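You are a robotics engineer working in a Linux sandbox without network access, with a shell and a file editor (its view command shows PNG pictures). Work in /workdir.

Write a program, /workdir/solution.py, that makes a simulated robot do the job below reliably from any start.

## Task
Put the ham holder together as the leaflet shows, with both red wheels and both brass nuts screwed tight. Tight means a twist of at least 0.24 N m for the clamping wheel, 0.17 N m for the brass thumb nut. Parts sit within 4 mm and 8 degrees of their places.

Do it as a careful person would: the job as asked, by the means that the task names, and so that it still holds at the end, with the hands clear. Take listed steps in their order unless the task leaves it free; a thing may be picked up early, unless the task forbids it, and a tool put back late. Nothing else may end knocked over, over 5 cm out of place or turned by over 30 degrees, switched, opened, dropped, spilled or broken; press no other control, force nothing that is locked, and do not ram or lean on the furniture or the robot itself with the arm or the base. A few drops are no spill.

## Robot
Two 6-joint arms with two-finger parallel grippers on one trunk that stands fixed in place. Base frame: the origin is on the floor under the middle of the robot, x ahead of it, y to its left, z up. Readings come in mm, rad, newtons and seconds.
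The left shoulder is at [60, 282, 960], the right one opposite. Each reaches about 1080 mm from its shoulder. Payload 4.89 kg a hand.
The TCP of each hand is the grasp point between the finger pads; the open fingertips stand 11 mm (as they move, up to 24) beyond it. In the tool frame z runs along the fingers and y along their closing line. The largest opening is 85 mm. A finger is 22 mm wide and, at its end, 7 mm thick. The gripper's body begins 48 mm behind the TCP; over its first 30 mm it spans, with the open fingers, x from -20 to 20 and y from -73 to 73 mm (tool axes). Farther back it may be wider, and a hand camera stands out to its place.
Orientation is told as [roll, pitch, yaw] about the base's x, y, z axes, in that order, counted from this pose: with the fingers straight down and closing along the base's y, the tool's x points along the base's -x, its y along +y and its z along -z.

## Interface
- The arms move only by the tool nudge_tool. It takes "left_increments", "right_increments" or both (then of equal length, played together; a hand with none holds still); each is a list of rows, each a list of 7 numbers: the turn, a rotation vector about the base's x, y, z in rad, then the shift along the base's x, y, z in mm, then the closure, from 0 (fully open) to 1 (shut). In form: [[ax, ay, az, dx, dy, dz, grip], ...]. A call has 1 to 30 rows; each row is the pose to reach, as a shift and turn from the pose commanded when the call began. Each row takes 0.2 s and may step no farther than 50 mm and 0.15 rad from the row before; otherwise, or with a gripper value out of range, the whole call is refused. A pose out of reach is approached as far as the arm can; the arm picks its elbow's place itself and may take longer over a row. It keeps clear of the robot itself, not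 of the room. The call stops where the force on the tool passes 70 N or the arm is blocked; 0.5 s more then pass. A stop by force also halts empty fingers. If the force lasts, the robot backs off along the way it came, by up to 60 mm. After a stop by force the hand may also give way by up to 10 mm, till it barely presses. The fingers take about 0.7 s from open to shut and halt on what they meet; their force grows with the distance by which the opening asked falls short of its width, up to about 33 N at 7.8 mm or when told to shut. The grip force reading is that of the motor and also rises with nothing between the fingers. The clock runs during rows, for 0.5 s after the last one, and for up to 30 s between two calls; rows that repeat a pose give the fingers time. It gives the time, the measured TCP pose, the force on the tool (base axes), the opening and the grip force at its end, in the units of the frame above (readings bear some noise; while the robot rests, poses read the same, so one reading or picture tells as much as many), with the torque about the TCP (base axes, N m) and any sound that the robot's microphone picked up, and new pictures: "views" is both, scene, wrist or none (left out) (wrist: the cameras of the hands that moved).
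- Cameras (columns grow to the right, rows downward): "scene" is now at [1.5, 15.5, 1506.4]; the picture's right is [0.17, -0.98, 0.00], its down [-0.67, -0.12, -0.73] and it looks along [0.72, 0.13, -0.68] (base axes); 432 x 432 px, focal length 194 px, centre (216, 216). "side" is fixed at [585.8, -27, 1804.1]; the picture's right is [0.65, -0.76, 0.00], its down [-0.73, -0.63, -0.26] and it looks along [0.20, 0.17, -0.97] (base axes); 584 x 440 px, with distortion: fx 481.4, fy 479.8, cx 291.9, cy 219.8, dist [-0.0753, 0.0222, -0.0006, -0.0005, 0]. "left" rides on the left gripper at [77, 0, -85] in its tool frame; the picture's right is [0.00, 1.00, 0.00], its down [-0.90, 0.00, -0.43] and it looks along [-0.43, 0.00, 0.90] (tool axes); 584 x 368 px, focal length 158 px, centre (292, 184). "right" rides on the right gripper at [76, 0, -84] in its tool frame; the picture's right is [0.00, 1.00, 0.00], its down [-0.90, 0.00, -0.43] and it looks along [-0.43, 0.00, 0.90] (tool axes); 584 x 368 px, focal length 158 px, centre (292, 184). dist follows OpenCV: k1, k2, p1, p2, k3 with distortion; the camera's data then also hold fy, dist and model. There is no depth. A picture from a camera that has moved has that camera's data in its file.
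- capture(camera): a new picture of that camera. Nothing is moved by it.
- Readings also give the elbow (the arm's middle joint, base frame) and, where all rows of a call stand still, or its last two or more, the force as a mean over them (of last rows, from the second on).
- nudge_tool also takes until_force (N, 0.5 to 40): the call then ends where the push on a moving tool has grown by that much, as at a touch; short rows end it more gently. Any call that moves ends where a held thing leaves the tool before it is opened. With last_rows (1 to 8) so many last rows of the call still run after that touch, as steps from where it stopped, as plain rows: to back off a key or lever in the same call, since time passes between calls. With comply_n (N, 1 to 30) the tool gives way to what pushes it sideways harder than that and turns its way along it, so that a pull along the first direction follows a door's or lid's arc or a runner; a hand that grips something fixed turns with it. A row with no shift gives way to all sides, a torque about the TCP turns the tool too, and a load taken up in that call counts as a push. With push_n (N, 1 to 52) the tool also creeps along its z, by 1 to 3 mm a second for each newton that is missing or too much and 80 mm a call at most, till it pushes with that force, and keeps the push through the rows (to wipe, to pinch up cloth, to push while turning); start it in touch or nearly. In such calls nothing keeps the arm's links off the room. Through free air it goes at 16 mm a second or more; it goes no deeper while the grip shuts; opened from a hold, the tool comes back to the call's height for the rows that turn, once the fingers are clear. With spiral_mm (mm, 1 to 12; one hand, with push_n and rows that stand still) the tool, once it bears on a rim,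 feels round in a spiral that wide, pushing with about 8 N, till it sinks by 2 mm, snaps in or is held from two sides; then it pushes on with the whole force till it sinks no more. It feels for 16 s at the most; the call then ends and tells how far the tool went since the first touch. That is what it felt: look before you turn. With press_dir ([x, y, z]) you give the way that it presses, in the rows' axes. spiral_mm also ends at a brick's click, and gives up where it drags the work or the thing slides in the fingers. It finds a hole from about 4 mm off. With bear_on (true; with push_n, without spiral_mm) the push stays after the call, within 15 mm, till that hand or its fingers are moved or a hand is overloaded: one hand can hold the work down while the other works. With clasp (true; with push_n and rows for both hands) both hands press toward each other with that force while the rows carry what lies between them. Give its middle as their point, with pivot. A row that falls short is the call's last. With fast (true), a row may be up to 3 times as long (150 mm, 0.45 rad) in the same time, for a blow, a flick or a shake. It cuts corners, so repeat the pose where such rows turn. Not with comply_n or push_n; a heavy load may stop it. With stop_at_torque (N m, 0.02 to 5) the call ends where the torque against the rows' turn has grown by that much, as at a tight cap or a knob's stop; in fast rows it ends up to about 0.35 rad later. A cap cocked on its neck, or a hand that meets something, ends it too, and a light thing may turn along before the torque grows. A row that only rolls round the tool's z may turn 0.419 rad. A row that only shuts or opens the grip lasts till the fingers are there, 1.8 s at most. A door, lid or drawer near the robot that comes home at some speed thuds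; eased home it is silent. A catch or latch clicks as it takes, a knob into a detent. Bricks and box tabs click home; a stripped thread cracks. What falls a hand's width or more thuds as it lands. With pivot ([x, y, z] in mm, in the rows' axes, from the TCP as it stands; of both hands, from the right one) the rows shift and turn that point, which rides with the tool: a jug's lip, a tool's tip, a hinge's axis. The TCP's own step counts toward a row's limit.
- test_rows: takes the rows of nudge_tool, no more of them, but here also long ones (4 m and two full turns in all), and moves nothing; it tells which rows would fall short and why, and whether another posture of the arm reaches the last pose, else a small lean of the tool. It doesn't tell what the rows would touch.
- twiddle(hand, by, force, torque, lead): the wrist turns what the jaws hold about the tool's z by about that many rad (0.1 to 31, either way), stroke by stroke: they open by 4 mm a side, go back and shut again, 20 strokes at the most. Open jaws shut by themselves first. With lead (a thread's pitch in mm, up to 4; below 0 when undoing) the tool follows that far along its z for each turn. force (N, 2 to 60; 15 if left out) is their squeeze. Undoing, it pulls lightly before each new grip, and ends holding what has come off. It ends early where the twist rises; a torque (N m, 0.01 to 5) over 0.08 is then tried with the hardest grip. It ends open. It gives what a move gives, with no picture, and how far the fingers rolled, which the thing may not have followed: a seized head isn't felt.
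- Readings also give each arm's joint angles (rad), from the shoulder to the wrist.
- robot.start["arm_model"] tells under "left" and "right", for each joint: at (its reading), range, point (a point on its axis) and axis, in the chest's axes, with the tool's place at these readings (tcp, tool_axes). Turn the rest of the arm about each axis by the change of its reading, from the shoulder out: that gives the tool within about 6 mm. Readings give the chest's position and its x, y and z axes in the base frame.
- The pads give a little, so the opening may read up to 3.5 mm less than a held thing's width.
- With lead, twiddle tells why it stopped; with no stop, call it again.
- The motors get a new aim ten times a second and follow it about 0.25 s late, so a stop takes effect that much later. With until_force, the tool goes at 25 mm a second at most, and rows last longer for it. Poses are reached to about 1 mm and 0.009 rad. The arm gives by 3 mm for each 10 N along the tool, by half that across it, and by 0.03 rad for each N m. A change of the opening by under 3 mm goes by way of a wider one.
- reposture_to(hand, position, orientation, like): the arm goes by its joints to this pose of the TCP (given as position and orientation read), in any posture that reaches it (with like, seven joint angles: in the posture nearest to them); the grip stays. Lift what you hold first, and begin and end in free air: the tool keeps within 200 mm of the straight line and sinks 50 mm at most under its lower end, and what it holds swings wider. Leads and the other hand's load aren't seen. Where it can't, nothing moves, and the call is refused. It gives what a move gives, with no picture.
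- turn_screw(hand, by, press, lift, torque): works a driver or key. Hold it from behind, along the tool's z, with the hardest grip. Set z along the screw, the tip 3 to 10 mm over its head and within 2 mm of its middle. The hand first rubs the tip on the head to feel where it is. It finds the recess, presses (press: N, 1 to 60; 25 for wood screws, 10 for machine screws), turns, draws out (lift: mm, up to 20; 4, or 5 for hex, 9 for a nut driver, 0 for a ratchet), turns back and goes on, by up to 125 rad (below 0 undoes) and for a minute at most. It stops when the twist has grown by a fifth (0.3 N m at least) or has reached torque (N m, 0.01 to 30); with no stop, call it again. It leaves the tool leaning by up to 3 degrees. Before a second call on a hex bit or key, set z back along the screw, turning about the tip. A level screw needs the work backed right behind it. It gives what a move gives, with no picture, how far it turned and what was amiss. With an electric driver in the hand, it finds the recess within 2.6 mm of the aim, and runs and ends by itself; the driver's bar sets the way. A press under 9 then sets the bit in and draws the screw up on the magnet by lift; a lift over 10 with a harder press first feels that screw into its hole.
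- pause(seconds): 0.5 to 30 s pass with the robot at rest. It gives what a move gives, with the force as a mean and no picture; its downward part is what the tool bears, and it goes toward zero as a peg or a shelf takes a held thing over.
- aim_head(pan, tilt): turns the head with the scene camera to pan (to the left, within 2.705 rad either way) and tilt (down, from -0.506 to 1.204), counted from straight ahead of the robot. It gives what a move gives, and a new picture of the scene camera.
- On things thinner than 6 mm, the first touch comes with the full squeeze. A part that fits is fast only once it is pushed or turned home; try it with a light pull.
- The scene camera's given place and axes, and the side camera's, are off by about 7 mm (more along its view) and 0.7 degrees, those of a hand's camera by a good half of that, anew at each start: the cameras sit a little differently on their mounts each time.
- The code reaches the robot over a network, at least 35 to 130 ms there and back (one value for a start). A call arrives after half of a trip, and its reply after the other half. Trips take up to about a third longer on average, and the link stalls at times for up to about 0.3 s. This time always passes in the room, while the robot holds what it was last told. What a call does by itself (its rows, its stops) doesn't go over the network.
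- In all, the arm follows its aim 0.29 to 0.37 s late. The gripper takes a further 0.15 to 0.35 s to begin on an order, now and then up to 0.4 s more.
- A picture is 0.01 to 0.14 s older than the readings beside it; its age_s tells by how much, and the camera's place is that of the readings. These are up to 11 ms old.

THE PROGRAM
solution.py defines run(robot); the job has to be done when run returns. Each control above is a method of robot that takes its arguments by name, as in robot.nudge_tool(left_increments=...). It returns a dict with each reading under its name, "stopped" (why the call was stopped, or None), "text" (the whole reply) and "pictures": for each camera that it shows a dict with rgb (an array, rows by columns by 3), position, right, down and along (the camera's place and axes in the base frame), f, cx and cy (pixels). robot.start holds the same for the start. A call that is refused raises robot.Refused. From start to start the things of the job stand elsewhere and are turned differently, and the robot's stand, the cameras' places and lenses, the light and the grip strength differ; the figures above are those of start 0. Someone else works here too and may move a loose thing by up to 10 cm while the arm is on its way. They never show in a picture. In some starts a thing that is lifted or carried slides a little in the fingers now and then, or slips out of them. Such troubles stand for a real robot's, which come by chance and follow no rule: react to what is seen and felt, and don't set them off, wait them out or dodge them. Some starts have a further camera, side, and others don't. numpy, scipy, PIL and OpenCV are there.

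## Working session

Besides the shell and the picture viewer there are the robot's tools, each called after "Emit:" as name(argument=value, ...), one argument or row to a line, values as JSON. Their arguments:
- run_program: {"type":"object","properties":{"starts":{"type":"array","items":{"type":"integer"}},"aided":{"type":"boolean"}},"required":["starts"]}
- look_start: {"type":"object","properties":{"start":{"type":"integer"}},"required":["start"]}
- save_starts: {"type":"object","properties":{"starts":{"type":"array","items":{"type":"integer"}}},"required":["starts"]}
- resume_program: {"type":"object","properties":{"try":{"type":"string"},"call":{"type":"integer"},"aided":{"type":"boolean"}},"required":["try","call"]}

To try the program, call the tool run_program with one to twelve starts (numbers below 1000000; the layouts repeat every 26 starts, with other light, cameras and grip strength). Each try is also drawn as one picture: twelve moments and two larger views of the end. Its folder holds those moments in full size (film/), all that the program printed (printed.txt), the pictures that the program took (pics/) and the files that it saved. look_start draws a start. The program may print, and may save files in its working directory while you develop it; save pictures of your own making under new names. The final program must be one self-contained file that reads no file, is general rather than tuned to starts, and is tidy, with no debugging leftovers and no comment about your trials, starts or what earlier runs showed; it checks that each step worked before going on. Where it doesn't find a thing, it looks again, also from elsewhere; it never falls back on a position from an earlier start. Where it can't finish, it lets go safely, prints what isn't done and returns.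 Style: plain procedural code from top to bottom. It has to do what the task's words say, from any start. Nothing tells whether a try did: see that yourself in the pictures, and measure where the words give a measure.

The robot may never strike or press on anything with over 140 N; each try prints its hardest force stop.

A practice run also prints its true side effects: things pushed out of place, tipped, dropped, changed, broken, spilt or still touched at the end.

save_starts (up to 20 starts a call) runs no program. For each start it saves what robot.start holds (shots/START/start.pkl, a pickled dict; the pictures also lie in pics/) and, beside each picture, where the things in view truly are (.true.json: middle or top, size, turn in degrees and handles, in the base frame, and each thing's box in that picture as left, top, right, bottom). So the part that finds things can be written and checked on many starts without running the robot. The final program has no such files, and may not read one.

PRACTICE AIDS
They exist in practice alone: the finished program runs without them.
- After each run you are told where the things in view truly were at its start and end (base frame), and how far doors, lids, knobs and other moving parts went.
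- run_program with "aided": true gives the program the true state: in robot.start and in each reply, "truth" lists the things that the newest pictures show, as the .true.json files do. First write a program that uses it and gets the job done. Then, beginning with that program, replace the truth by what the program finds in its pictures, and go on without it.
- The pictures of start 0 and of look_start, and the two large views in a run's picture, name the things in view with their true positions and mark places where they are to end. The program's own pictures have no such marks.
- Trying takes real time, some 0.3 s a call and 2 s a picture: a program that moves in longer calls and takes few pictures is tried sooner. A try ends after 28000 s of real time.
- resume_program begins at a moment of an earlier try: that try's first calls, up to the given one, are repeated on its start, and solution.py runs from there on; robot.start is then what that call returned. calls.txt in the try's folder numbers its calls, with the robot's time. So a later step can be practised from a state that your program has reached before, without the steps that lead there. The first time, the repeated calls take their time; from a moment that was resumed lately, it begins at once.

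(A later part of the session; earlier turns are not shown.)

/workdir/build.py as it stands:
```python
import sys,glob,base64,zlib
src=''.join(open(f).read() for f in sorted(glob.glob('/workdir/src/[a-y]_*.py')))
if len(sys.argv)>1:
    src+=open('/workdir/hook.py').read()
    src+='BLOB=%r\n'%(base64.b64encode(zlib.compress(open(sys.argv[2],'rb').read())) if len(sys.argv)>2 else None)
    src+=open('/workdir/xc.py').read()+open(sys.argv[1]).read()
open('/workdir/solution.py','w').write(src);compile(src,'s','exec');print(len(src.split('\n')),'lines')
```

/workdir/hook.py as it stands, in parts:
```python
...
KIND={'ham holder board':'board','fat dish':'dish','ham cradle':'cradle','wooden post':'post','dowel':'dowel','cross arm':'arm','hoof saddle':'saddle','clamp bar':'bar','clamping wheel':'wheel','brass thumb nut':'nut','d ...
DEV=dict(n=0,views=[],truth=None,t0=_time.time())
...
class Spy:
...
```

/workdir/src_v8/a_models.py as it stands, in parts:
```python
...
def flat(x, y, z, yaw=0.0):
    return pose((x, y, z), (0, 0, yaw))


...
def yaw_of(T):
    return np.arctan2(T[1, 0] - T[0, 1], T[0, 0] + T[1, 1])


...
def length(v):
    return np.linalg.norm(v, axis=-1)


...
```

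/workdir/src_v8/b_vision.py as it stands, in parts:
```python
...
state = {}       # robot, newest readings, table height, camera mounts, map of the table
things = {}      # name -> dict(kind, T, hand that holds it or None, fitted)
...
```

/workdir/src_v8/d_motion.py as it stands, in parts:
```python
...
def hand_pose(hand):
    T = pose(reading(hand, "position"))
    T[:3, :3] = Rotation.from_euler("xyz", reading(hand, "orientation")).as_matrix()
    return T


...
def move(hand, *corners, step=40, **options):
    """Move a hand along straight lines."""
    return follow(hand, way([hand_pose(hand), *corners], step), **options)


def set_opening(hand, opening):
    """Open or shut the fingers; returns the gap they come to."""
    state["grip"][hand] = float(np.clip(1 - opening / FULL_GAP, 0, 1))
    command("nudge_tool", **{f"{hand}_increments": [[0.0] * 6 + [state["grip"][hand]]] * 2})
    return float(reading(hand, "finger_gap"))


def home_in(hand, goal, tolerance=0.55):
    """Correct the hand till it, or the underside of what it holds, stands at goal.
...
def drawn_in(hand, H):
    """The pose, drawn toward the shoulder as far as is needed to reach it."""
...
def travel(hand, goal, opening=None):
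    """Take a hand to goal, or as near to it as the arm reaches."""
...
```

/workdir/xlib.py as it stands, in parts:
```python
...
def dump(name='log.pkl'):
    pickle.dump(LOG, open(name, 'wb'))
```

```bash
cd /workdir; cat > x24.py <<'E'
plain_run=run
_cmd=command
def command(control,**a):
    if _time.time()-DEV['t0']>3000: print('time cap');raise SystemExit
    return _cmd(control,**a)
_tighten=tighten
def tighten(own,job):
    r=_tighten(own,job);own['H_end']=hand_pose('left')
    if job['name']=='wheel 1': print('  ran',round(r,2),rel(),flush=True)
    return r
_bind=bind_on_cradle
def bind_on_cradle(own,job):
    try: _bind(own,job)
    except Trouble: raise
    except Exception: print(__import__('traceback').format_exc());raise SystemExit
def true_yaw(own):
    tr=state['robot'].r.capture(camera='left')['truth'];DEV['n']+=1
    c=[t for t in tr if KIND.get(t['name'])==own['kind'] and length(np.array(t['centre'][:2])-own['T'][:2,3])<15]
    return c[0]['yaw'] if c else np.nan
def rel(): return (true_yaw(things['wheel 1'])-true_yaw(things['cradle'])+45)%90-45
def undo_test(name):
    own=things[name];chosen=own['grasp'];H=own['H_end']@flat(0,0,0,0.05)
    while abs(yaw_of(H))>1.7: H=H@flat(0,0,0,np.pi)
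    travel('left',H@chosen['back'],chosen['opening']);move('left',H,step=10);home_in('left',H);a=true_yaw(own);set_opening('left',0)
    out=[-command("nudge_tool",left_increments=[[0,0,0.015,0,0,0,1.0]])['left_torque'][2] for k in range(12)]
    print('UNDO',name,a,' '.join(f'{x:.2f}' for x in out),true_yaw(own),flush=True)
    set_opening('left',chosen['opening']);move('left',drawn_in('left',hand_pose('left')@chosen['back']),step=15)
def run(robot):
    try:
        plain_run(Spy(robot))
        for n in ('wheel 1','wheel 2','nut 1','nut 2'):
            if things[n]['fitted']: undo_test(n)
    except SystemExit: pass
    except Exception as e:
        import traceback;traceback.print_exc(file=TRACE);print('FAILED',repr(e))
    finally: dump();TRACE.flush()
    raise RuntimeError('experiment only')
E
python3 build.py x24.py
```

```text
2134 lines
```

Emit:
run_program(
  starts=[53,43,50,39,40,42,47,48,49,33,26,36],
  aided=true,
)

```text
start 53: the program crashed; ended at 1304 s after 842 calls; force stops 0; side effects: none; picture: runs/066_start53/film.png
truly, at the start (base frame, mm): ham holder board middle [876.0, 238.0, 824.0], turned -90.0 degrees; fat dish middle [963.0, 543.0, 748.0], turned -114.0 degrees; ham cradle middle [712.0, 498.0, 763.0], turned -90.0 degrees; wooden post middle [1001.0, -135.0, 795.0], turned -110.0 degrees; dowel middle [753.0, 332.0, 760.0], turned -106.0 degrees; cross arm middle [844.0, -145.0, 772.0], turned -107.0 degrees; hoof saddle middle [717.0, -30.0, 753.0], turned -89.0 degrees; clamp bar middle [744.0, 92.0, 750.0], turned 16.0 degrees; clamping wheel middle [679.0, 271.0, 750.0], turned -61.0 degrees; brass thumb nut middle [663.0, 188.0, 748.0], turned -65.0 degrees; clamping wheel middle [692.0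, 343.0, 750.0], turned -92.0 degrees; brass thumb nut middle [713.0, 213.0, 748.0], turned -73.0 degrees; dowel holder middle [753.0, 332.0, 750.0], turned -106.0 degrees
truly, at the end (base frame, mm): ham holder board middle [860.0, 500.0, 824.0], turned -87.0 degrees; fat dish middle [855.0, 614.0, 772.0], turned -50.0 degrees; ham cradle middle [855.0, 615.0, 790.0], turned -83.0 degrees; wooden post middle [867.0, 360.0, 819.0], turned -87.0 degrees; dowel middle [865.0, 385.0, 874.0], turned -118.0 degrees; cross arm middle [865.0, 371.0, 906.0], turned -87.0 degrees; hoof saddle middle [864.0, 410.0, 907.0], turned -87.0 degrees; clamp bar middle [863.0, 410.0, 930.0], turned 93.0 degrees; clamping wheel middle [867.0, 335.0, 904.0], turned -72.0 degrees; brass thumb nut middle [803.0, 407.0, 933.0], turned -99.0 degrees; clamping wheel middle [855.0, 615.0, 781.0], turned -82.0 degrees; brass thumb nut middle [923.0, 413.0, 933.0], turned -99.0 degrees; leaflet middle [1088.0, 226.0, 873.0], turned -89.0 degrees; dowel holder middle [753.0, 332.0, 750.0], turned -106.0 degrees
dish: it is not where it was
  ran 37.73 -1.0
  ran 0.01 4.0
  ran 0.11 -5.0
wheel 1: tightened with 0.38 N m
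wheel 2: tightened with 0.35 N m
nut 1: tightened with 0.22 N m
nut 2: tightened with 0.21 N m
The ham holder is put together.
UNDO wheel 1 -88.0 0.20 0.26 0.29 0.32 0.22 0.23 0.35 0.34 0.34 0.32 0.38 0.33 -82.0
UNDO wheel 2 -82.0 0.32 0.32 0.33 0.28 0.25 0.27 0.24 0.25 0.18 0.18 0.19 0.17 -72.0
UNDO nut 1 -102.0 0.05 0.09 0.11 0.14 0.11 0.18 0.18 0.17 0.20 0.21 0.16 0.11 -99.0
UNDO nut 2 -101.0 0.08 0.09 0.09 0.07 0.14 0.14 0.18 0.20 0.19 0.18 0.18 0.18 -99.0
Traceback (most recent call last):
  File "solution.py", line 2133, in run
    raise RuntimeError('experiment only')
RuntimeError: experiment only

start 43: the program crashed; ended at 1083 s after 623 calls; force stops 0; side effects: none; picture: runs/066_start43/film.png
truly, at the start (base frame, mm): ham holder board middle [930.0, 221.0, 824.0], turned -83.0 degrees; fat dish middle [944.0, 530.0, 748.0], turned -110.0 degrees; ham cradle middle [730.0, 506.0, 763.0], turned -77.0 degrees; wooden post middle [973.0, -118.0, 795.0], turned -121.0 degrees; dowel middle [713.0, 306.0, 760.0], turned -90.0 degrees; cross arm middle [749.0, -159.0, 772.0], turned -97.0 degrees; hoof saddle middle [707.0, -45.0, 753.0], turned -85.0 degrees; clamp bar middle [702.0, 117.0, 750.0], turned 7.0 degrees; clamping wheel middle [652.0, 389.0, 750.0], turned -87.0 degrees; brass thumb nut middle [672.0, 252.0, 748.0], turned -98.0 degrees; clamping wheel middle [710.0, 416.0, 750.0], turned -71.0 degrees; brass thumb nut middle [778.0, 309.0, 748.0], turned -53.0 degrees; dowel holder middle [713.0, 306.0, 750.0], turned -90.0 degrees
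truly, at the end (base frame, mm): ham holder board middle [844.0, 569.0, 824.0], turned -77.0 degrees; fat dish middle [819.0, 682.0, 772.0], turned -96.0 degrees; ham cradle middle [819.0, 681.0, 790.0], turned -73.0 degrees; wooden post middle [874.0, 433.0, 819.0], turned -77.0 degrees; dowel middle [869.0, 457.0, 874.0], turned -70.0 degrees; cross arm middle [873.0, 442.0, 906.0], turned -77.0 degrees; hoof saddle middle [865.0, 481.0, 907.0], turned -77.0 degrees; clamp bar middle [864.0, 481.0, 930.0], turned 102.0 degrees; clamping wheel middle [819.0, 681.0, 781.0], turned -153.0 degrees; brass thumb nut middle [923.0, 494.0, 933.0], turned -115.0 degrees; clamping wheel middle [880.0, 408.0, 904.0], turned -76.0 degrees; brass thumb nut middle [806.0, 468.0, 933.0], turned -67.0 degrees; dowel holder middle [713.0, 306.0, 750.0], turned -90.0 degrees
  ran 38.77 11.0
  ran 0.28 6.0
  ran 0.02 -1.0
wheel 1: tightened with 0.47 N m
wheel 2: tightened with 0.35 N m
nut 1: tightened with 0.27 N m
nut 2: tightened with 0.28 N m
The ham holder is put together.
UNDO wheel 1 -163.0 0.25 0.36 0.33 0.36 0.30 0.32 0.37 0.36 0.05 0.05 0.04 0.06 -153.0
UNDO wheel 2 -86.0 0.29 0.34 0.37 0.24 0.33 0.34 0.31 0.26 0.25 0.25 0.23 0.22 -76.0
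UNDO nut 1 -75.0 0.18 0.15 0.17 0.19 0.20 0.19 0.17 0.14 0.13 0.16 0.11 0.14 -68.0
UNDO nut 2 -120.0 0.16 0.15 0.16 0.17 0.20 0.19 0.24 0.18 0.23 0.21 0.11 0.20 -115.0
Traceback (most recent call last):
  File "solution.py", line 2133, in run
    raise RuntimeError('experiment only')
RuntimeError: experiment only

start 50: the program crashed; ended at 1043 s after 673 calls; force stops 0; side effects: none; picture: runs/066_start50/film.png
truly, at the start (base frame, mm): ham holder board middle [921.0, 201.0, 824.0], turned -86.0 degrees; fat dish middle [961.0, 572.0, 748.0], turned -92.0 degrees; ham cradle middle [726.0, 519.0, 763.0], turned -117.0 degrees; wooden post middle [956.0, -105.0, 795.0], turned -67.0 degrees; dowel middle [679.0, 280.0, 760.0], turned -58.0 degrees; cross arm middle [735.0, -180.0, 772.0], turned -102.0 degrees; hoof saddle middle [710.0, -32.0, 753.0], turned -70.0 degrees; clamp bar middle [687.0, 131.0, 750.0], turned -21.0 degrees; clamping wheel middle [674.0, 396.0, 750.0], turned -115.0 degrees; brass thumb nut middle [798.0, 222.0, 748.0], turned -83.0 degrees; clamping wheel middle [768.0, 372.0, 750.0], turned -129.0 degrees; brass thumb nut middle [794.0, 306.0, 748.0], turned -120.0 degrees; dowel holder middle [679.0, 280.0, 750.0], turned -58.0 degrees
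truly, at the end (base frame, mm): ham holder board middle [840.0, 570.0, 824.0], turned -75.0 degrees; fat dish middle [809.0, 680.0, 772.0], turned -77.0 degrees; ham cradle middle [809.0, 680.0, 790.0], turned -70.0 degrees; wooden post middle [877.0, 435.0, 819.0], turned -74.0 degrees; dowel middle [870.0, 458.0, 874.0], turned -44.0 degrees; cross arm middle [874.0, 444.0, 906.0], turned -75.0 degrees; hoof saddle middle [865.0, 483.0, 907.0], turned -75.0 degrees; clamp bar middle [865.0, 482.0, 930.0], turned -75.0 degrees; clamping wheel middle [884.0, 411.0, 904.0], turned -108.0 degrees; brass thumb nut middle [922.0, 498.0, 933.0], turned -101.0 degrees; clamping wheel middle [809.0, 680.0, 781.0], turned -150.0 degrees; brass thumb nut middle [806.0, 467.0, 933.0], turned -150.0 degrees; leaflet middle [1122.0, 267.0, 873.0], turned -90.0 degrees; dowel holder middle [679.0, 280.0, 750.0], turned -58.0 degrees
  ran 38.02 3.0
  ran 0.15 6.0
  ran 0.05 0.0
wheel 1: tightened with 0.47 N m
wheel 2: tightened with 0.39 N m
nut 1: tightened with 0.23 N m
nut 2: tightened with 0.24 N m
The ham holder is put together.
UNDO wheel 1 -160.0 0.34 0.29 0.36 0.27 0.30 0.37 0.30 0.22 -0.00 0.04 0.01 0.01 -150.0
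UNDO wheel 2 -117.0 0.36 0.33 0.30 0.30 0.30 0.28 0.25 0.22 0.24 0.23 0.22 0.22 -108.0
UNDO nut 1 -153.0 0.06 0.07 0.10 0.13 0.16 0.14 0.15 0.16 0.17 0.24 0.19 0.19 -150.0
UNDO nut 2 -104.0 0.03 0.08 0.13 0.13 0.18 0.15 0.18 0.19 0.20 0.23 0.23 0.22 -101.0
Traceback (most recent call last):
  File "solution.py", line 2133, in run
    raise RuntimeError('experiment only')
RuntimeError: experiment only

start 39: the program crashed; ended at 1180 s after 673 calls; force stops 0; side effects: none; picture: runs/066_start39/film.png
truly, at the start (base frame, mm): ham holder board middle [890.0, 247.0, 824.0], turned -95.0 degrees; fat dish middle [940.0, 584.0, 748.0], turned -104.0 degrees; ham cradle middle [704.0, 515.0, 763.0], turned -89.0 degrees; wooden post middle [997.0, -145.0, 795.0], turned -69.0 degrees; dowel middle [688.0, 313.0, 760.0], turned -57.0 degrees; cross arm middle [805.0, -156.0, 772.0], turned -60.0 degrees; hoof saddle middle [758.0, -10.0, 753.0], turned -88.0 degrees; clamp bar middle [744.0, 98.0, 750.0], turned -12.0 degrees; clamping wheel middle [754.0, 448.0, 750.0], turned -95.0 degrees; brass thumb nut middle [664.0, 152.0, 748.0], turned -96.0 degrees; clamping wheel middle [729.0, 389.0, 750.0], turned -92.0 degrees; brass thumb nut middle [751.0, 254.0, 748.0], turned -70.0 degrees; dowel holder middle [688.0, 313.0, 750.0], turned -57.0 degrees
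truly, at the end (base frame, mm): ham holder board middle [862.0, 406.0, 824.0], turned -89.0 degrees; fat dish middle [861.0, 521.0, 772.0], turned -101.0 degrees; ham cradle middle [860.0, 521.0, 790.0], turned -85.0 degrees; wooden post middle [864.0, 267.0, 819.0], turned -89.0 degrees; dowel middle [864.0, 292.0, 874.0], turned -59.0 degrees; cross arm middle [864.0, 278.0, 906.0], turned -89.0 degrees; hoof saddle middle [863.0, 318.0, 907.0], turned -89.0 degrees; clamp bar middle [863.0, 318.0, 930.0], turned -89.0 degrees; clamping wheel middle [864.0, 241.0, 904.0], turned -124.0 degrees; brass thumb nut middle [803.0, 316.0, 933.0], turned -109.0 degrees; clamping wheel middle [860.0, 521.0, 781.0], turned -164.0 degrees; brass thumb nut middle [923.0, 318.0, 933.0], turned -83.0 degrees; leaflet middle [1140.0, 217.0, 873.0], turned -100.0 degrees; dowel holder middle [688.0, 313.0, 750.0], turned -57.0 degrees
  ran 38.75 3.0
  ran 0.07 6.0
  ran 0.02 0.0
wheel 1: tightened with 0.44 N m
wheel 2: tightened with 0.37 N m
nut 1: tightened with 0.27 N m
nut 2: tightened with 0.25 N m
The ham holder is put together.
UNDO wheel 1 -174.0 0.31 0.33 0.33 0.33 0.30 0.34 0.31 0.04 0.02 0.02 0.04 0.03 -164.0
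UNDO wheel 2 -127.0 0.12 0.14 0.17 0.18 0.07 0.08 0.17 0.29 0.30 0.32 0.28 0.23 -124.0
UNDO nut 1 -119.0 0.13 0.18 0.25 0.17 0.17 0.14 0.15 0.13 0.12 0.10 0.10 0.07 -109.0
UNDO nut 2 -92.0 0.23 0.22 0.24 0.16 0.20 0.22 0.21 0.22 0.19 0.18 0.20 0.10 -83.0
Traceback (most recent call last):
  File "solution.py", line 2133, in run
    raise RuntimeError('experiment only')
RuntimeError: experiment only

start 40: the program crashed; ended at 1062 s after 635 calls; force stops 0; side effects: none; picture: runs/066_start40/film.png
truly, at the start (base frame, mm): ham holder board middle [934.0, 231.0, 824.0], turned -83.0 degrees; fat dish middle [950.0, 574.0, 748.0], turned -102.0 degrees; ham cradle middle [745.0, 518.0, 763.0], turned -60.0 degrees; wooden post middle [933.0, -62.0, 795.0], turned -102.0 degrees; dowel middle [664.0, 323.0, 760.0], turned -110.0 degrees; cross arm middle [794.0, -144.0, 772.0], turned -103.0 degrees; hoof saddle middle [768.0, -41.0, 753.0], turned -91.0 degrees; clamp bar middle [713.0, 103.0, 750.0], turned 21.0 degrees; clamping wheel middle [786.0, 309.0, 750.0], turned -69.0 degrees; brass thumb nut middle [652.0, 248.0, 748.0], turned -65.0 degrees; clamping wheel middle [758.0, 383.0, 750.0], turned -104.0 degrees; brass thumb nut middle [796.0, 191.0, 748.0], turned -108.0 degrees; dowel holder middle [664.0, 323.0, 750.0], turned -110.0 degrees
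truly, at the end (base frame, mm): ham holder board middle [826.0, 584.0, 824.0], turned -67.0 degrees; fat dish middle [780.0, 690.0, 772.0], turned -80.0 degrees; ham cradle middle [782.0, 690.0, 790.0], turned -62.0 degrees; wooden post middle [881.0, 456.0, 819.0], turned -67.0 degrees; dowel middle [872.0, 478.0, 874.0], turned -97.0 degrees; cross arm middle [878.0, 465.0, 906.0], turned -67.0 degrees; hoof saddle middle [862.0, 501.0, 907.0], turned -67.0 degrees; clamp bar middle [861.0, 501.0, 930.0], turned 113.0 degrees; clamping wheel middle [891.0, 433.0, 904.0], turned -60.0 degrees; brass thumb nut middle [918.0, 525.0, 933.0], turned -81.0 degrees; clamping wheel middle [782.0, 690.0, 781.0], turned -138.0 degrees; brass thumb nut middle [807.0, 478.0, 933.0], turned -105.0 degrees; dowel holder middle [664.0, 323.0, 750.0], turned -110.0 degrees
  ran 38.72 11.0
  ran 0.01 16.0
  ran 0.01 6.0
wheel 1: tightened with 0.51 N m
wheel 2: tightened with 0.35 N m
nut 1: tightened with 0.24 N m
nut 2: tightened with 0.29 N m
The ham holder is put together.
UNDO wheel 1 -146.0 0.11 0.27 0.33 0.34 0.02 0.05 0.01 0.06 0.04 -0.00 0.05 0.02 -138.0
UNDO wheel 2 -71.0 0.32 0.31 0.32 0.28 0.23 0.21 0.18 0.26 0.19 0.20 0.17 0.21 -61.0
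UNDO nut 1 -115.0 0.30 0.20 0.23 0.18 0.21 0.21 0.13 0.15 0.14 0.11 0.11 0.10 -105.0
UNDO nut 2 -87.0 0.06 0.17 0.13 0.21 0.20 0.21 0.22 0.23 0.17 0.25 0.22 0.19 -81.0
Traceback (most recent call last):
  File "solution.py", line 2133, in run
    raise RuntimeError('experiment only')
RuntimeError: experiment only

start 42: the program crashed; ended at 1291 s after 769 calls; force stops 0; side effects: none; picture: runs/066_start42/film.png
truly, at the start (base frame, mm): ham holder board middle [907.0, 204.0, 824.0], turned -89.0 degrees; fat dish middle [1008.0, 546.0, 748.0], turned -119.0 degrees; ham cradle middle [736.0, 516.0, 763.0], turned -97.0 degrees; wooden post middle [917.0, -125.0, 795.0], turned -84.0 degrees; dowel middle [699.0, 325.0, 760.0], turned -85.0 degrees; cross arm middle [748.0, -167.0, 772.0], turned -74.0 degrees; hoof saddle middle [712.0, -32.0, 753.0], turned -90.0 degrees; clamp bar middle [713.0, 74.0, 750.0], turned 0.0 degrees; clamping wheel middle [700.0, 442.0, 750.0], turned -85.0 degrees; brass thumb nut middle [682.0, 196.0, 748.0], turned -95.0 degrees; clamping wheel middle [765.0, 439.0, 750.0], turned -87.0 degrees; brass thumb nut middle [767.0, 324.0, 748.0], turned -61.0 degrees; dowel holder middle [699.0, 325.0, 750.0], turned -85.0 degrees
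truly, at the end (base frame, mm): ham holder board middle [853.0, 556.0, 824.0], turned -79.0 degrees; fat dish middle [830.0, 670.0, 772.0], turned -167.0 degrees; ham cradle middle [831.0, 669.0, 790.0], turned -74.0 degrees; wooden post middle [879.0, 419.0, 819.0], turned -79.0 degrees; dowel middle [875.0, 443.0, 874.0], turned -79.0 degrees; cross arm middle [878.0, 429.0, 906.0], turned -79.0 degrees; hoof saddle middle [871.0, 469.0, 907.0], turned -79.0 degrees; clamp bar middle [871.0, 467.0, 930.0], turned 101.0 degrees; clamping wheel middle [831.0, 669.0, 781.0], turned -157.0 degrees; brass thumb nut middle [811.0, 456.0, 933.0], turned -99.0 degrees; clamping wheel middle [884.0, 394.0, 904.0], turned -57.0 degrees; brass thumb nut middle [929.0, 479.0, 933.0], turned -66.0 degrees; dowel holder middle [698.0, 325.0, 750.0], turned -85.0 degrees
  ran 38.96 9.0
  ran 0.19 6.0
  ran 0.02 -3.0
wheel 1: tightened with 0.41 N m
post: it has slipped out of the fingers
wheel 2: tightened with 0.43 N m
nut 1: tightened with 0.28 N m
nut 2: tightened with 0.26 N m
The ham holder is put together.
UNDO wheel 1 -167.0 0.28 0.37 0.28 0.37 0.33 0.24 0.37 0.25 0.36 0.36 0.01 0.07 -157.0
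UNDO wheel 2 -66.0 0.42 0.42 0.34 0.19 0.34 0.35 0.37 0.24 0.28 0.23 0.20 0.28 -57.0
UNDO nut 1 -109.0 0.22 0.18 0.21 0.16 0.19 0.17 0.13 0.17 0.13 0.09 0.09 0.10 -99.0
UNDO nut 2 -74.0 0.26 0.24 0.25 0.23 0.27 0.22 0.18 0.20 0.18 0.19 0.21 0.18 -66.0
Traceback (most recent call last):
  File "solution.py", line 2133, in run
    raise RuntimeError('experiment only')
RuntimeError: experiment only

start 47: the program crashed; ended at 1056 s after 650 calls; force stops 0; side effects: none; picture: runs/066_start47/film.png
truly, at the start (base frame, mm): ham holder board middle [912.0, 240.0, 824.0], turned -95.0 degrees; fat dish middle [970.0, 536.0, 748.0], turned -97.0 degrees; ham cradle middle [751.0, 519.0, 763.0], turned -93.0 degrees; wooden post middle [871.0, -33.0, 795.0], turned -116.0 degrees; dowel middle [742.0, 291.0, 760.0], turned -55.0 degrees; cross arm middle [883.0, -180.0, 772.0], turned -67.0 degrees; hoof saddle middle [725.0, -11.0, 753.0], turned -87.0 degrees; clamp bar middle [733.0, 103.0, 750.0], turned -20.0 degrees; clamping wheel middle [689.0, 388.0, 750.0], turned -62.0 degrees; brass thumb nut middle [650.0, 213.0, 748.0], turned -82.0 degrees; clamping wheel middle [755.0, 365.0, 750.0], turned -104.0 degrees; brass thumb nut middle [788.0, 230.0, 748.0], turned -113.0 degrees; dowel holder middle [742.0, 291.0, 750.0], turned -55.0 degrees
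truly, at the end (base frame, mm): ham holder board middle [852.0, 485.0, 824.0], turned -81.0 degrees; fat dish middle [832.0, 598.0, 772.0], turned -85.0 degrees; ham cradle middle [833.0, 598.0, 790.0], turned -76.0 degrees; wooden post middle [874.0, 346.0, 819.0], turned -81.0 degrees; dowel middle [871.0, 372.0, 874.0], turned -42.0 degrees; cross arm middle [873.0, 358.0, 906.0], turned -81.0 degrees; hoof saddle middle [867.0, 396.0, 907.0], turned -81.0 degrees; clamp bar middle [866.0, 397.0, 930.0], turned -81.0 degrees; clamping wheel middle [878.0, 322.0, 904.0], turned -66.0 degrees; brass thumb nut middle [926.0, 406.0, 933.0], turned -97.0 degrees; clamping wheel middle [833.0, 598.0, 781.0], turned -155.0 degrees; brass thumb nut middle [807.0, 387.0, 933.0], turned -119.0 degrees; dowel holder middle [742.0, 291.0, 750.0], turned -55.0 degrees; leaflet middle [1186.0, 184.0, 873.0], turned -90.0 degrees
  ran 38.7 11.0
  ran 0.2 6.0
  ran 0.02 1.0
wheel 1: tightened with 0.51 N m
wheel 2: tightened with 0.36 N m
nut 1: tightened with 0.27 N m
nut 2: tightened with 0.27 N m
The ham holder is put together.
UNDO wheel 1 -166.0 0.36 0.37 0.33 0.35 0.34 0.35 0.35 0.01 0.03 0.05 0.01 0.04 -155.0
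UNDO wheel 2 -76.0 0.35 0.27 0.31 0.28 0.27 0.28 0.24 0.23 0.25 0.21 0.22 0.22 -66.0
UNDO nut 1 -129.0 0.20 0.22 0.15 0.16 0.17 0.18 0.11 0.17 0.14 0.16 0.09 0.08 -119.0
UNDO nut 2 -106.0 0.23 0.22 0.22 0.22 0.20 0.22 0.18 0.21 0.17 0.15 0.11 0.10 -97.0
Traceback (most recent call last):
  File "solution.py", line 2133, in run
    raise RuntimeError('experiment only')
RuntimeError: experiment only

start 48: the program crashed; ended at 1116 s after 665 calls; force stops 0; side effects: none; picture: runs/066_start48/film.png
truly, at the start (base frame, mm): ham holder board middle [916.0, 227.0, 824.0], turned -84.0 degrees; fat dish middle [948.0, 549.0, 748.0], turned -76.0 degrees; ham cradle middle [712.0, 466.0, 763.0], turned -93.0 degrees; wooden post middle [1013.0, -134.0, 795.0], turned -122.0 degrees; dowel middle [687.0, 286.0, 760.0], turned -76.0 degrees; cross arm middle [802.0, -170.0, 772.0], turned -72.0 degrees; hoof saddle middle [807.0, -36.0, 753.0], turned -90.0 degrees; clamp bar middle [740.0, 89.0, 750.0], turned -10.0 degrees; clamping wheel middle [667.0, 354.0, 750.0], turned -67.0 degrees; brass thumb nut middle [672.0, 176.0, 748.0], turned -94.0 degrees; clamping wheel middle [776.0, 375.0, 750.0], turned -115.0 degrees; brass thumb nut middle [783.0, 311.0, 748.0], turned -82.0 degrees; dowel holder middle [687.0, 286.0, 750.0], turned -76.0 degrees
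truly, at the end (base frame, mm): ham holder board middle [832.0, 605.0, 824.0], turned -71.0 degrees; fat dish middle [793.0, 713.0, 772.0], turned -56.0 degrees; ham cradle middle [794.0, 714.0, 790.0], turned -66.0 degrees; wooden post middle [877.0, 472.0, 819.0], turned -71.0 degrees; dowel middle [869.0, 495.0, 874.0], turned -70.0 degrees; cross arm middle [873.0, 481.0, 906.0], turned -71.0 degrees; hoof saddle middle [860.0, 518.0, 907.0], turned -70.0 degrees; clamp bar middle [860.0, 518.0, 930.0], turned -71.0 degrees; clamping wheel middle [794.0, 714.0, 781.0], turned -147.0 degrees; brass thumb nut middle [804.0, 499.0, 933.0], turned -107.0 degrees; clamping wheel middle [885.0, 449.0, 904.0], turned -122.0 degrees; brass thumb nut middle [917.0, 538.0, 933.0], turned -88.0 degrees; dowel holder middle [687.0, 286.0, 750.0], turned -76.0 degrees; leaflet middle [1169.0, 231.0, 873.0], turned -86.0 degrees
  ran 39.05 11.0
  ran 0.19 5.0
  ran 0.02 -1.0
wheel 1: tightened with 0.47 N m
wheel 2: tightened with 0.36 N m
nut 1: tightened with 0.27 N m
nut 2: tightened with 0.28 N m
The ham holder is put together.
UNDO wheel 1 -157.0 0.35 0.27 0.32 0.36 0.24 0.34 0.34 0.36 0.01 -0.00 0.05 0.04 -147.0
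UNDO wheel 2 -132.0 0.33 0.35 0.35 0.30 0.28 0.24 0.26 0.23 0.21 0.20 0.20 0.18 -122.0
UNDO nut 1 -114.0 0.13 0.12 0.15 0.20 0.15 0.20 0.18 0.17 0.19 0.11 0.16 0.11 -107.0
UNDO nut 2 -97.0 0.23 0.27 0.23 0.27 0.21 0.17 0.21 0.24 0.17 0.17 0.17 0.14 -88.0
Traceback (most recent call last):
  File "solution.py", line 2133, in run
    raise RuntimeError('experiment only')
RuntimeError: experiment only

start 49: the program crashed; ended at 1097 s after 668 calls; force stops 0; side effects: none; picture: runs/066_start49/film.png
truly, at the start (base frame, mm): ham holder board middle [892.0, 242.0, 824.0], turned -96.0 degrees; fat dish middle [908.0, 589.0, 748.0], turned -92.0 degrees; ham cradle middle [722.0, 497.0, 763.0], turned -85.0 degrees; wooden post middle [1042.0, -124.0, 795.0], turned -75.0 degrees; dowel middle [754.0, 265.0, 760.0], turned -91.0 degrees; cross arm middle [868.0, -210.0, 772.0], turned -89.0 degrees; hoof saddle middle [785.0, -51.0, 753.0], turned -98.0 degrees; clamp bar middle [710.0, 114.0, 750.0], turned 8.0 degrees; clamping wheel middle [656.0, 313.0, 750.0], turned -62.0 degrees; brass thumb nut middle [762.0, 137.0, 748.0], turned -82.0 degrees; clamping wheel middle [750.0, 394.0, 750.0], turned -75.0 degrees; brass thumb nut middle [694.0, 225.0, 748.0], turned -76.0 degrees; dowel holder middle [754.0, 265.0, 750.0], turned -91.0 degrees
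truly, at the end (base frame, mm): ham holder board middle [863.0, 493.0, 824.0], turned -89.0 degrees; fat dish middle [861.0, 609.0, 772.0], turned -91.0 degrees; ham cradle middle [860.0, 608.0, 790.0], turned -84.0 degrees; wooden post middle [866.0, 353.0, 819.0], turned -89.0 degrees; dowel middle [866.0, 378.0, 874.0], turned -89.0 degrees; cross arm middle [866.0, 363.0, 906.0], turned -89.0 degrees; hoof saddle middle [865.0, 403.0, 907.0], turned -89.0 degrees; clamp bar middle [864.0, 403.0, 930.0], turned 92.0 degrees; clamping wheel middle [860.0, 608.0, 781.0], turned -74.0 degrees; brass thumb nut middle [925.0, 404.0, 933.0], turned -109.0 degrees; clamping wheel middle [866.0, 328.0, 904.0], turned -100.0 degrees; brass thumb nut middle [805.0, 401.0, 933.0], turned -99.0 degrees; dowel holder middle [754.0, 265.0, 750.0], turned -91.0 degrees; leaflet middle [1182.0, 277.0, 873.0], turned -90.0 degrees
cradle: it is not where it was
  ran 38.15 7.0
  ran 0.18 6.0
  ran 0.02 0.0
wheel 1: tightened with 0.40 N m
wheel 2: tightened with 0.37 N m
nut 1: tightened with 0.28 N m
nut 2: tightened with 0.26 N m
The ham holder is put together.
UNDO wheel 1 -84.0 0.32 0.34 0.28 0.26 0.34 0.34 0.38 0.31 0.21 0.04 0.05 0.03 -74.0
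UNDO wheel 2 -110.0 0.33 0.26 0.34 0.18 0.29 0.17 0.27 0.13 0.22 0.18 0.17 0.05 -100.0
UNDO nut 1 -109.0 0.17 0.26 0.18 0.24 0.22 0.21 0.12 0.19 0.12 0.15 0.14 0.12 -99.0
UNDO nut 2 -118.0 0.28 0.24 0.29 0.17 0.19 0.19 0.16 0.19 0.16 0.15 0.13 0.13 -109.0
Traceback (most recent call last):
  File "solution.py", line 2133, in run
    raise RuntimeError('experiment only')
RuntimeError: experiment only

start 33: the program crashed; ended at 1035 s after 616 calls; force stops 0; side effects: none; picture: runs/066_start33/film.png
truly, at the start (base frame, mm): ham holder board middle [912.0, 174.0, 824.0], turned -89.0 degrees; fat dish middle [916.0, 480.0, 748.0], turned -103.0 degrees; ham cradle middle [728.0, 495.0, 763.0], turned -102.0 degrees; wooden post middle [963.0, -153.0, 795.0], turned -63.0 degrees; dowel middle [661.0, 256.0, 760.0], turned -108.0 degrees; cross arm middle [769.0, -132.0, 772.0], turned -87.0 degrees; hoof saddle middle [712.0, -10.0, 753.0], turned -77.0 degrees; clamp bar middle [695.0, 131.0, 750.0], turned 33.0 degrees; clamping wheel middle [656.0, 341.0, 750.0], turned -108.0 degrees; brass thumb nut middle [775.0, 306.0, 748.0], turned -80.0 degrees; clamping wheel middle [718.0, 395.0, 750.0], turned -101.0 degrees; brass thumb nut middle [789.0, 237.0, 748.0], turned -70.0 degrees; dowel holder middle [661.0, 256.0, 750.0], turned -108.0 degrees
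truly, at the end (base frame, mm): ham holder board middle [846.0, 567.0, 824.0], turned -81.0 degrees; fat dish middle [827.0, 681.0, 772.0], turned -93.0 degrees; ham cradle middle [828.0, 680.0, 790.0], turned -76.0 degrees; wooden post middle [867.0, 428.0, 819.0], turned -81.0 degrees; dowel middle [863.0, 453.0, 874.0], turned -111.0 degrees; cross arm middle [865.0, 439.0, 906.0], turned -81.0 degrees; hoof saddle middle [859.0, 478.0, 907.0], turned -81.0 degrees; clamp bar middle [858.0, 479.0, 930.0], turned 99.0 degrees; clamping wheel middle [828.0, 680.0, 781.0], turned -157.0 degrees; brass thumb nut middle [918.0, 487.0, 933.0], turned -85.0 degrees; clamping wheel middle [871.0, 404.0, 904.0], turned -93.0 degrees; brass thumb nut middle [800.0, 469.0, 933.0], turned -65.0 degrees; dowel holder middle [661.0, 256.0, 750.0], turned -108.0 degrees; leaflet middle [1148.0, 158.0, 873.0], turned -87.0 degrees
  ran 38.81 11.0
  ran 0.25 6.0
  ran 0.01 0.0
wheel 1: tightened with 0.41 N m
wheel 2: tightened with 0.36 N m
nut 1: tightened with 0.27 N m
nut 2: tightened with 0.29 N m
The ham holder is put together.
UNDO wheel 1 -167.0 0.27 0.34 0.35 0.35 0.35 0.33 0.32 0.35 -0.00 -0.01 0.02 0.04 -157.0
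UNDO wheel 2 -104.0 0.31 0.30 0.33 0.30 0.25 0.16 0.27 0.25 0.05 0.12 0.14 0.14 -93.0
UNDO nut 1 -76.0 0.18 0.14 0.14 0.16 0.16 0.15 0.13 0.18 0.15 0.10 0.09 0.08 -66.0
UNDO nut 2 -94.0 0.31 0.27 0.25 0.27 0.22 0.22 0.18 0.15 0.19 0.16 0.19 0.15 -85.0
Traceback (most recent call last):
  File "solution.py", line 2133, in run
    raise RuntimeError('experiment only')
RuntimeError: experiment only

start 26: the program crashed; ended at 1147 s after 718 calls; force stops 0; side effects: none; picture: runs/066_start26/film.png
truly, at the start (base frame, mm): ham holder board middle [881.0, 204.0, 824.0], turned -94.0 degrees; fat dish middle [890.0, 521.0, 748.0], turned -98.0 degrees; ham cradle middle [718.0, 510.0, 763.0], turned -73.0 degrees; wooden post middle [943.0, -137.0, 795.0], turned -91.0 degrees; dowel middle [751.0, 284.0, 760.0], turned -101.0 degrees; cross arm middle [776.0, -176.0, 772.0], turned -56.0 degrees; hoof saddle middle [766.0, -50.0, 753.0], turned -87.0 degrees; clamp bar middle [709.0, 61.0, 750.0], turned 34.0 degrees; clamping wheel middle [685.0, 340.0, 750.0], turned -66.0 degrees; brass thumb nut middle [660.0, 232.0, 748.0], turned -105.0 degrees; clamping wheel middle [746.0, 342.0, 750.0], turned -97.0 degrees; brass thumb nut middle [703.0, 170.0, 748.0], turned -91.0 degrees; dowel holder middle [751.0, 284.0, 750.0], turned -101.0 degrees
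truly, at the end (base frame, mm): ham holder board middle [856.0, 508.0, 824.0], turned -87.0 degrees; fat dish middle [850.0, 623.0, 772.0], turned -92.0 degrees; ham cradle middle [850.0, 623.0, 790.0], turned -83.0 degrees; wooden post middle [864.0, 368.0, 819.0], turned -86.0 degrees; dowel middle [863.0, 393.0, 874.0], turned -86.0 degrees; cross arm middle [864.0, 378.0, 906.0], turned -87.0 degrees; hoof saddle middle [862.0, 418.0, 907.0], turned -87.0 degrees; clamp bar middle [863.0, 418.0, 930.0], turned 93.0 degrees; clamping wheel middle [866.0, 344.0, 904.0], turned -90.0 degrees; brass thumb nut middle [922.0, 421.0, 933.0], turned -119.0 degrees; clamping wheel middle [850.0, 623.0, 781.0], turned 104.0 degrees; brass thumb nut middle [802.0, 415.0, 933.0], turned -106.0 degrees; dowel holder middle [752.0, 284.0, 750.0], turned -101.0 degrees; leaflet middle [1141.0, 125.0, 873.0], turned -96.0 degrees
cradle: it is not where it was
  ran 39.36 3.0
  ran 0.12 5.0
  ran 0.08 -3.0
wheel 1: tightened with 0.39 N m
wheel 2: tightened with 0.37 N m
nut 1: tightened with 0.25 N m
nut 2: tightened with 0.27 N m
The ham holder is put together.
UNDO wheel 1 94.0 0.35 0.40 0.38 0.35 0.32 0.32 0.37 0.33 0.38 0.37 0.05 0.04 104.0
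UNDO wheel 2 -97.0 0.05 0.23 0.28 0.27 0.38 0.38 0.33 0.27 0.29 0.24 0.26 0.19 -91.0
UNDO nut 1 -115.0 0.14 0.25 0.20 0.14 0.16 0.15 0.17 0.15 0.15 0.14 0.09 0.12 -106.0
UNDO nut 2 -128.0 0.16 0.21 0.23 0.20 0.20 0.20 0.24 0.15 0.18 0.17 0.14 0.17 -119.0
Traceback (most recent call last):
  File "solution.py", line 2133, in run
    raise RuntimeError('experiment only')
RuntimeError: experiment only

start 36: the program crashed; ended at 1130 s after 696 calls; force stops 0; side effects: none; picture: runs/066_start36/film.png
truly, at the start (base frame, mm): ham holder board middle [875.0, 196.0, 824.0], turned -95.0 degrees; fat dish middle [1000.0, 518.0, 748.0], turned -118.0 degrees; ham cradle middle [744.0, 525.0, 763.0], turned -121.0 degrees; wooden post middle [972.0, -129.0, 795.0], turned -100.0 degrees; dowel middle [693.0, 324.0, 760.0], turned -76.0 degrees; cross arm middle [827.0, -159.0, 772.0], turned -116.0 degrees; hoof saddle middle [741.0, -47.0, 753.0], turned -90.0 degrees; clamp bar middle [691.0, 114.0, 750.0], turned 19.0 degrees; clamping wheel middle [688.0, 432.0, 750.0], turned -98.0 degrees; brass thumb nut middle [700.0, 237.0, 748.0], turned -65.0 degrees; clamping wheel middle [741.0, 406.0, 750.0], turned -93.0 degrees; brass thumb nut middle [750.0, 221.0, 748.0], turned -90.0 degrees; dowel holder middle [693.0, 324.0, 750.0], turned -76.0 degrees
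truly, at the end (base frame, mm): ham holder board middle [850.0, 370.0, 824.0], turned -88.0 degrees; fat dish middle [846.0, 483.0, 772.0], turned -115.0 degrees; ham cradle middle [846.0, 484.0, 790.0], turned -83.0 degrees; wooden post middle [856.0, 230.0, 819.0], turned -88.0 degrees; dowel middle [856.0, 255.0, 874.0], turned -88.0 degrees; cross arm middle [856.0, 240.0, 906.0], turned -88.0 degrees; hoof saddle middle [855.0, 280.0, 907.0], turned -88.0 degrees; clamp bar middle [854.0, 279.0, 930.0], turned 92.0 degrees; clamping wheel middle [857.0, 205.0, 904.0], turned -109.0 degrees; brass thumb nut middle [914.0, 281.0, 933.0], turned -78.0 degrees; clamping wheel middle [846.0, 484.0, 781.0], turned -162.0 degrees; brass thumb nut middle [795.0, 277.0, 933.0], turned -129.0 degrees; leaflet middle [1136.0, 163.0, 873.0], turned -95.0 degrees; dowel holder middle [693.0, 324.0, 750.0], turned -76.0 degrees
  ran 38.73 3.0
  ran 0.09 5.0
  ran 0.01 1.0
wheel 1: tightened with 0.57 N m
wheel 2: tightened with 0.38 N m
nut 1: tightened with 0.29 N m
nut 2: tightened with 0.29 N m
The ham holder is put together.
UNDO wheel 1 -172.0 0.34 0.36 0.36 0.35 0.31 0.35 0.35 0.01 -0.00 0.02 0.02 0.06 -162.0
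UNDO wheel 2 -119.0 0.33 0.40 0.29 0.34 0.34 0.27 0.28 0.25 0.20 0.21 0.27 0.26 -109.0
UNDO nut 1 -134.0 0.07 0.08 0.10 0.14 0.13 0.17 0.19 0.23 0.22 0.15 0.20 0.20 -129.0
UNDO nut 2 -88.0 0.27 0.19 0.25 0.14 0.21 0.19 0.17 0.15 0.18 0.18 0.21 0.14 -78.0
Traceback (most recent call last):
  File "solution.py", line 2133, in run
    raise RuntimeError('experiment only')
RuntimeError: experiment only
```

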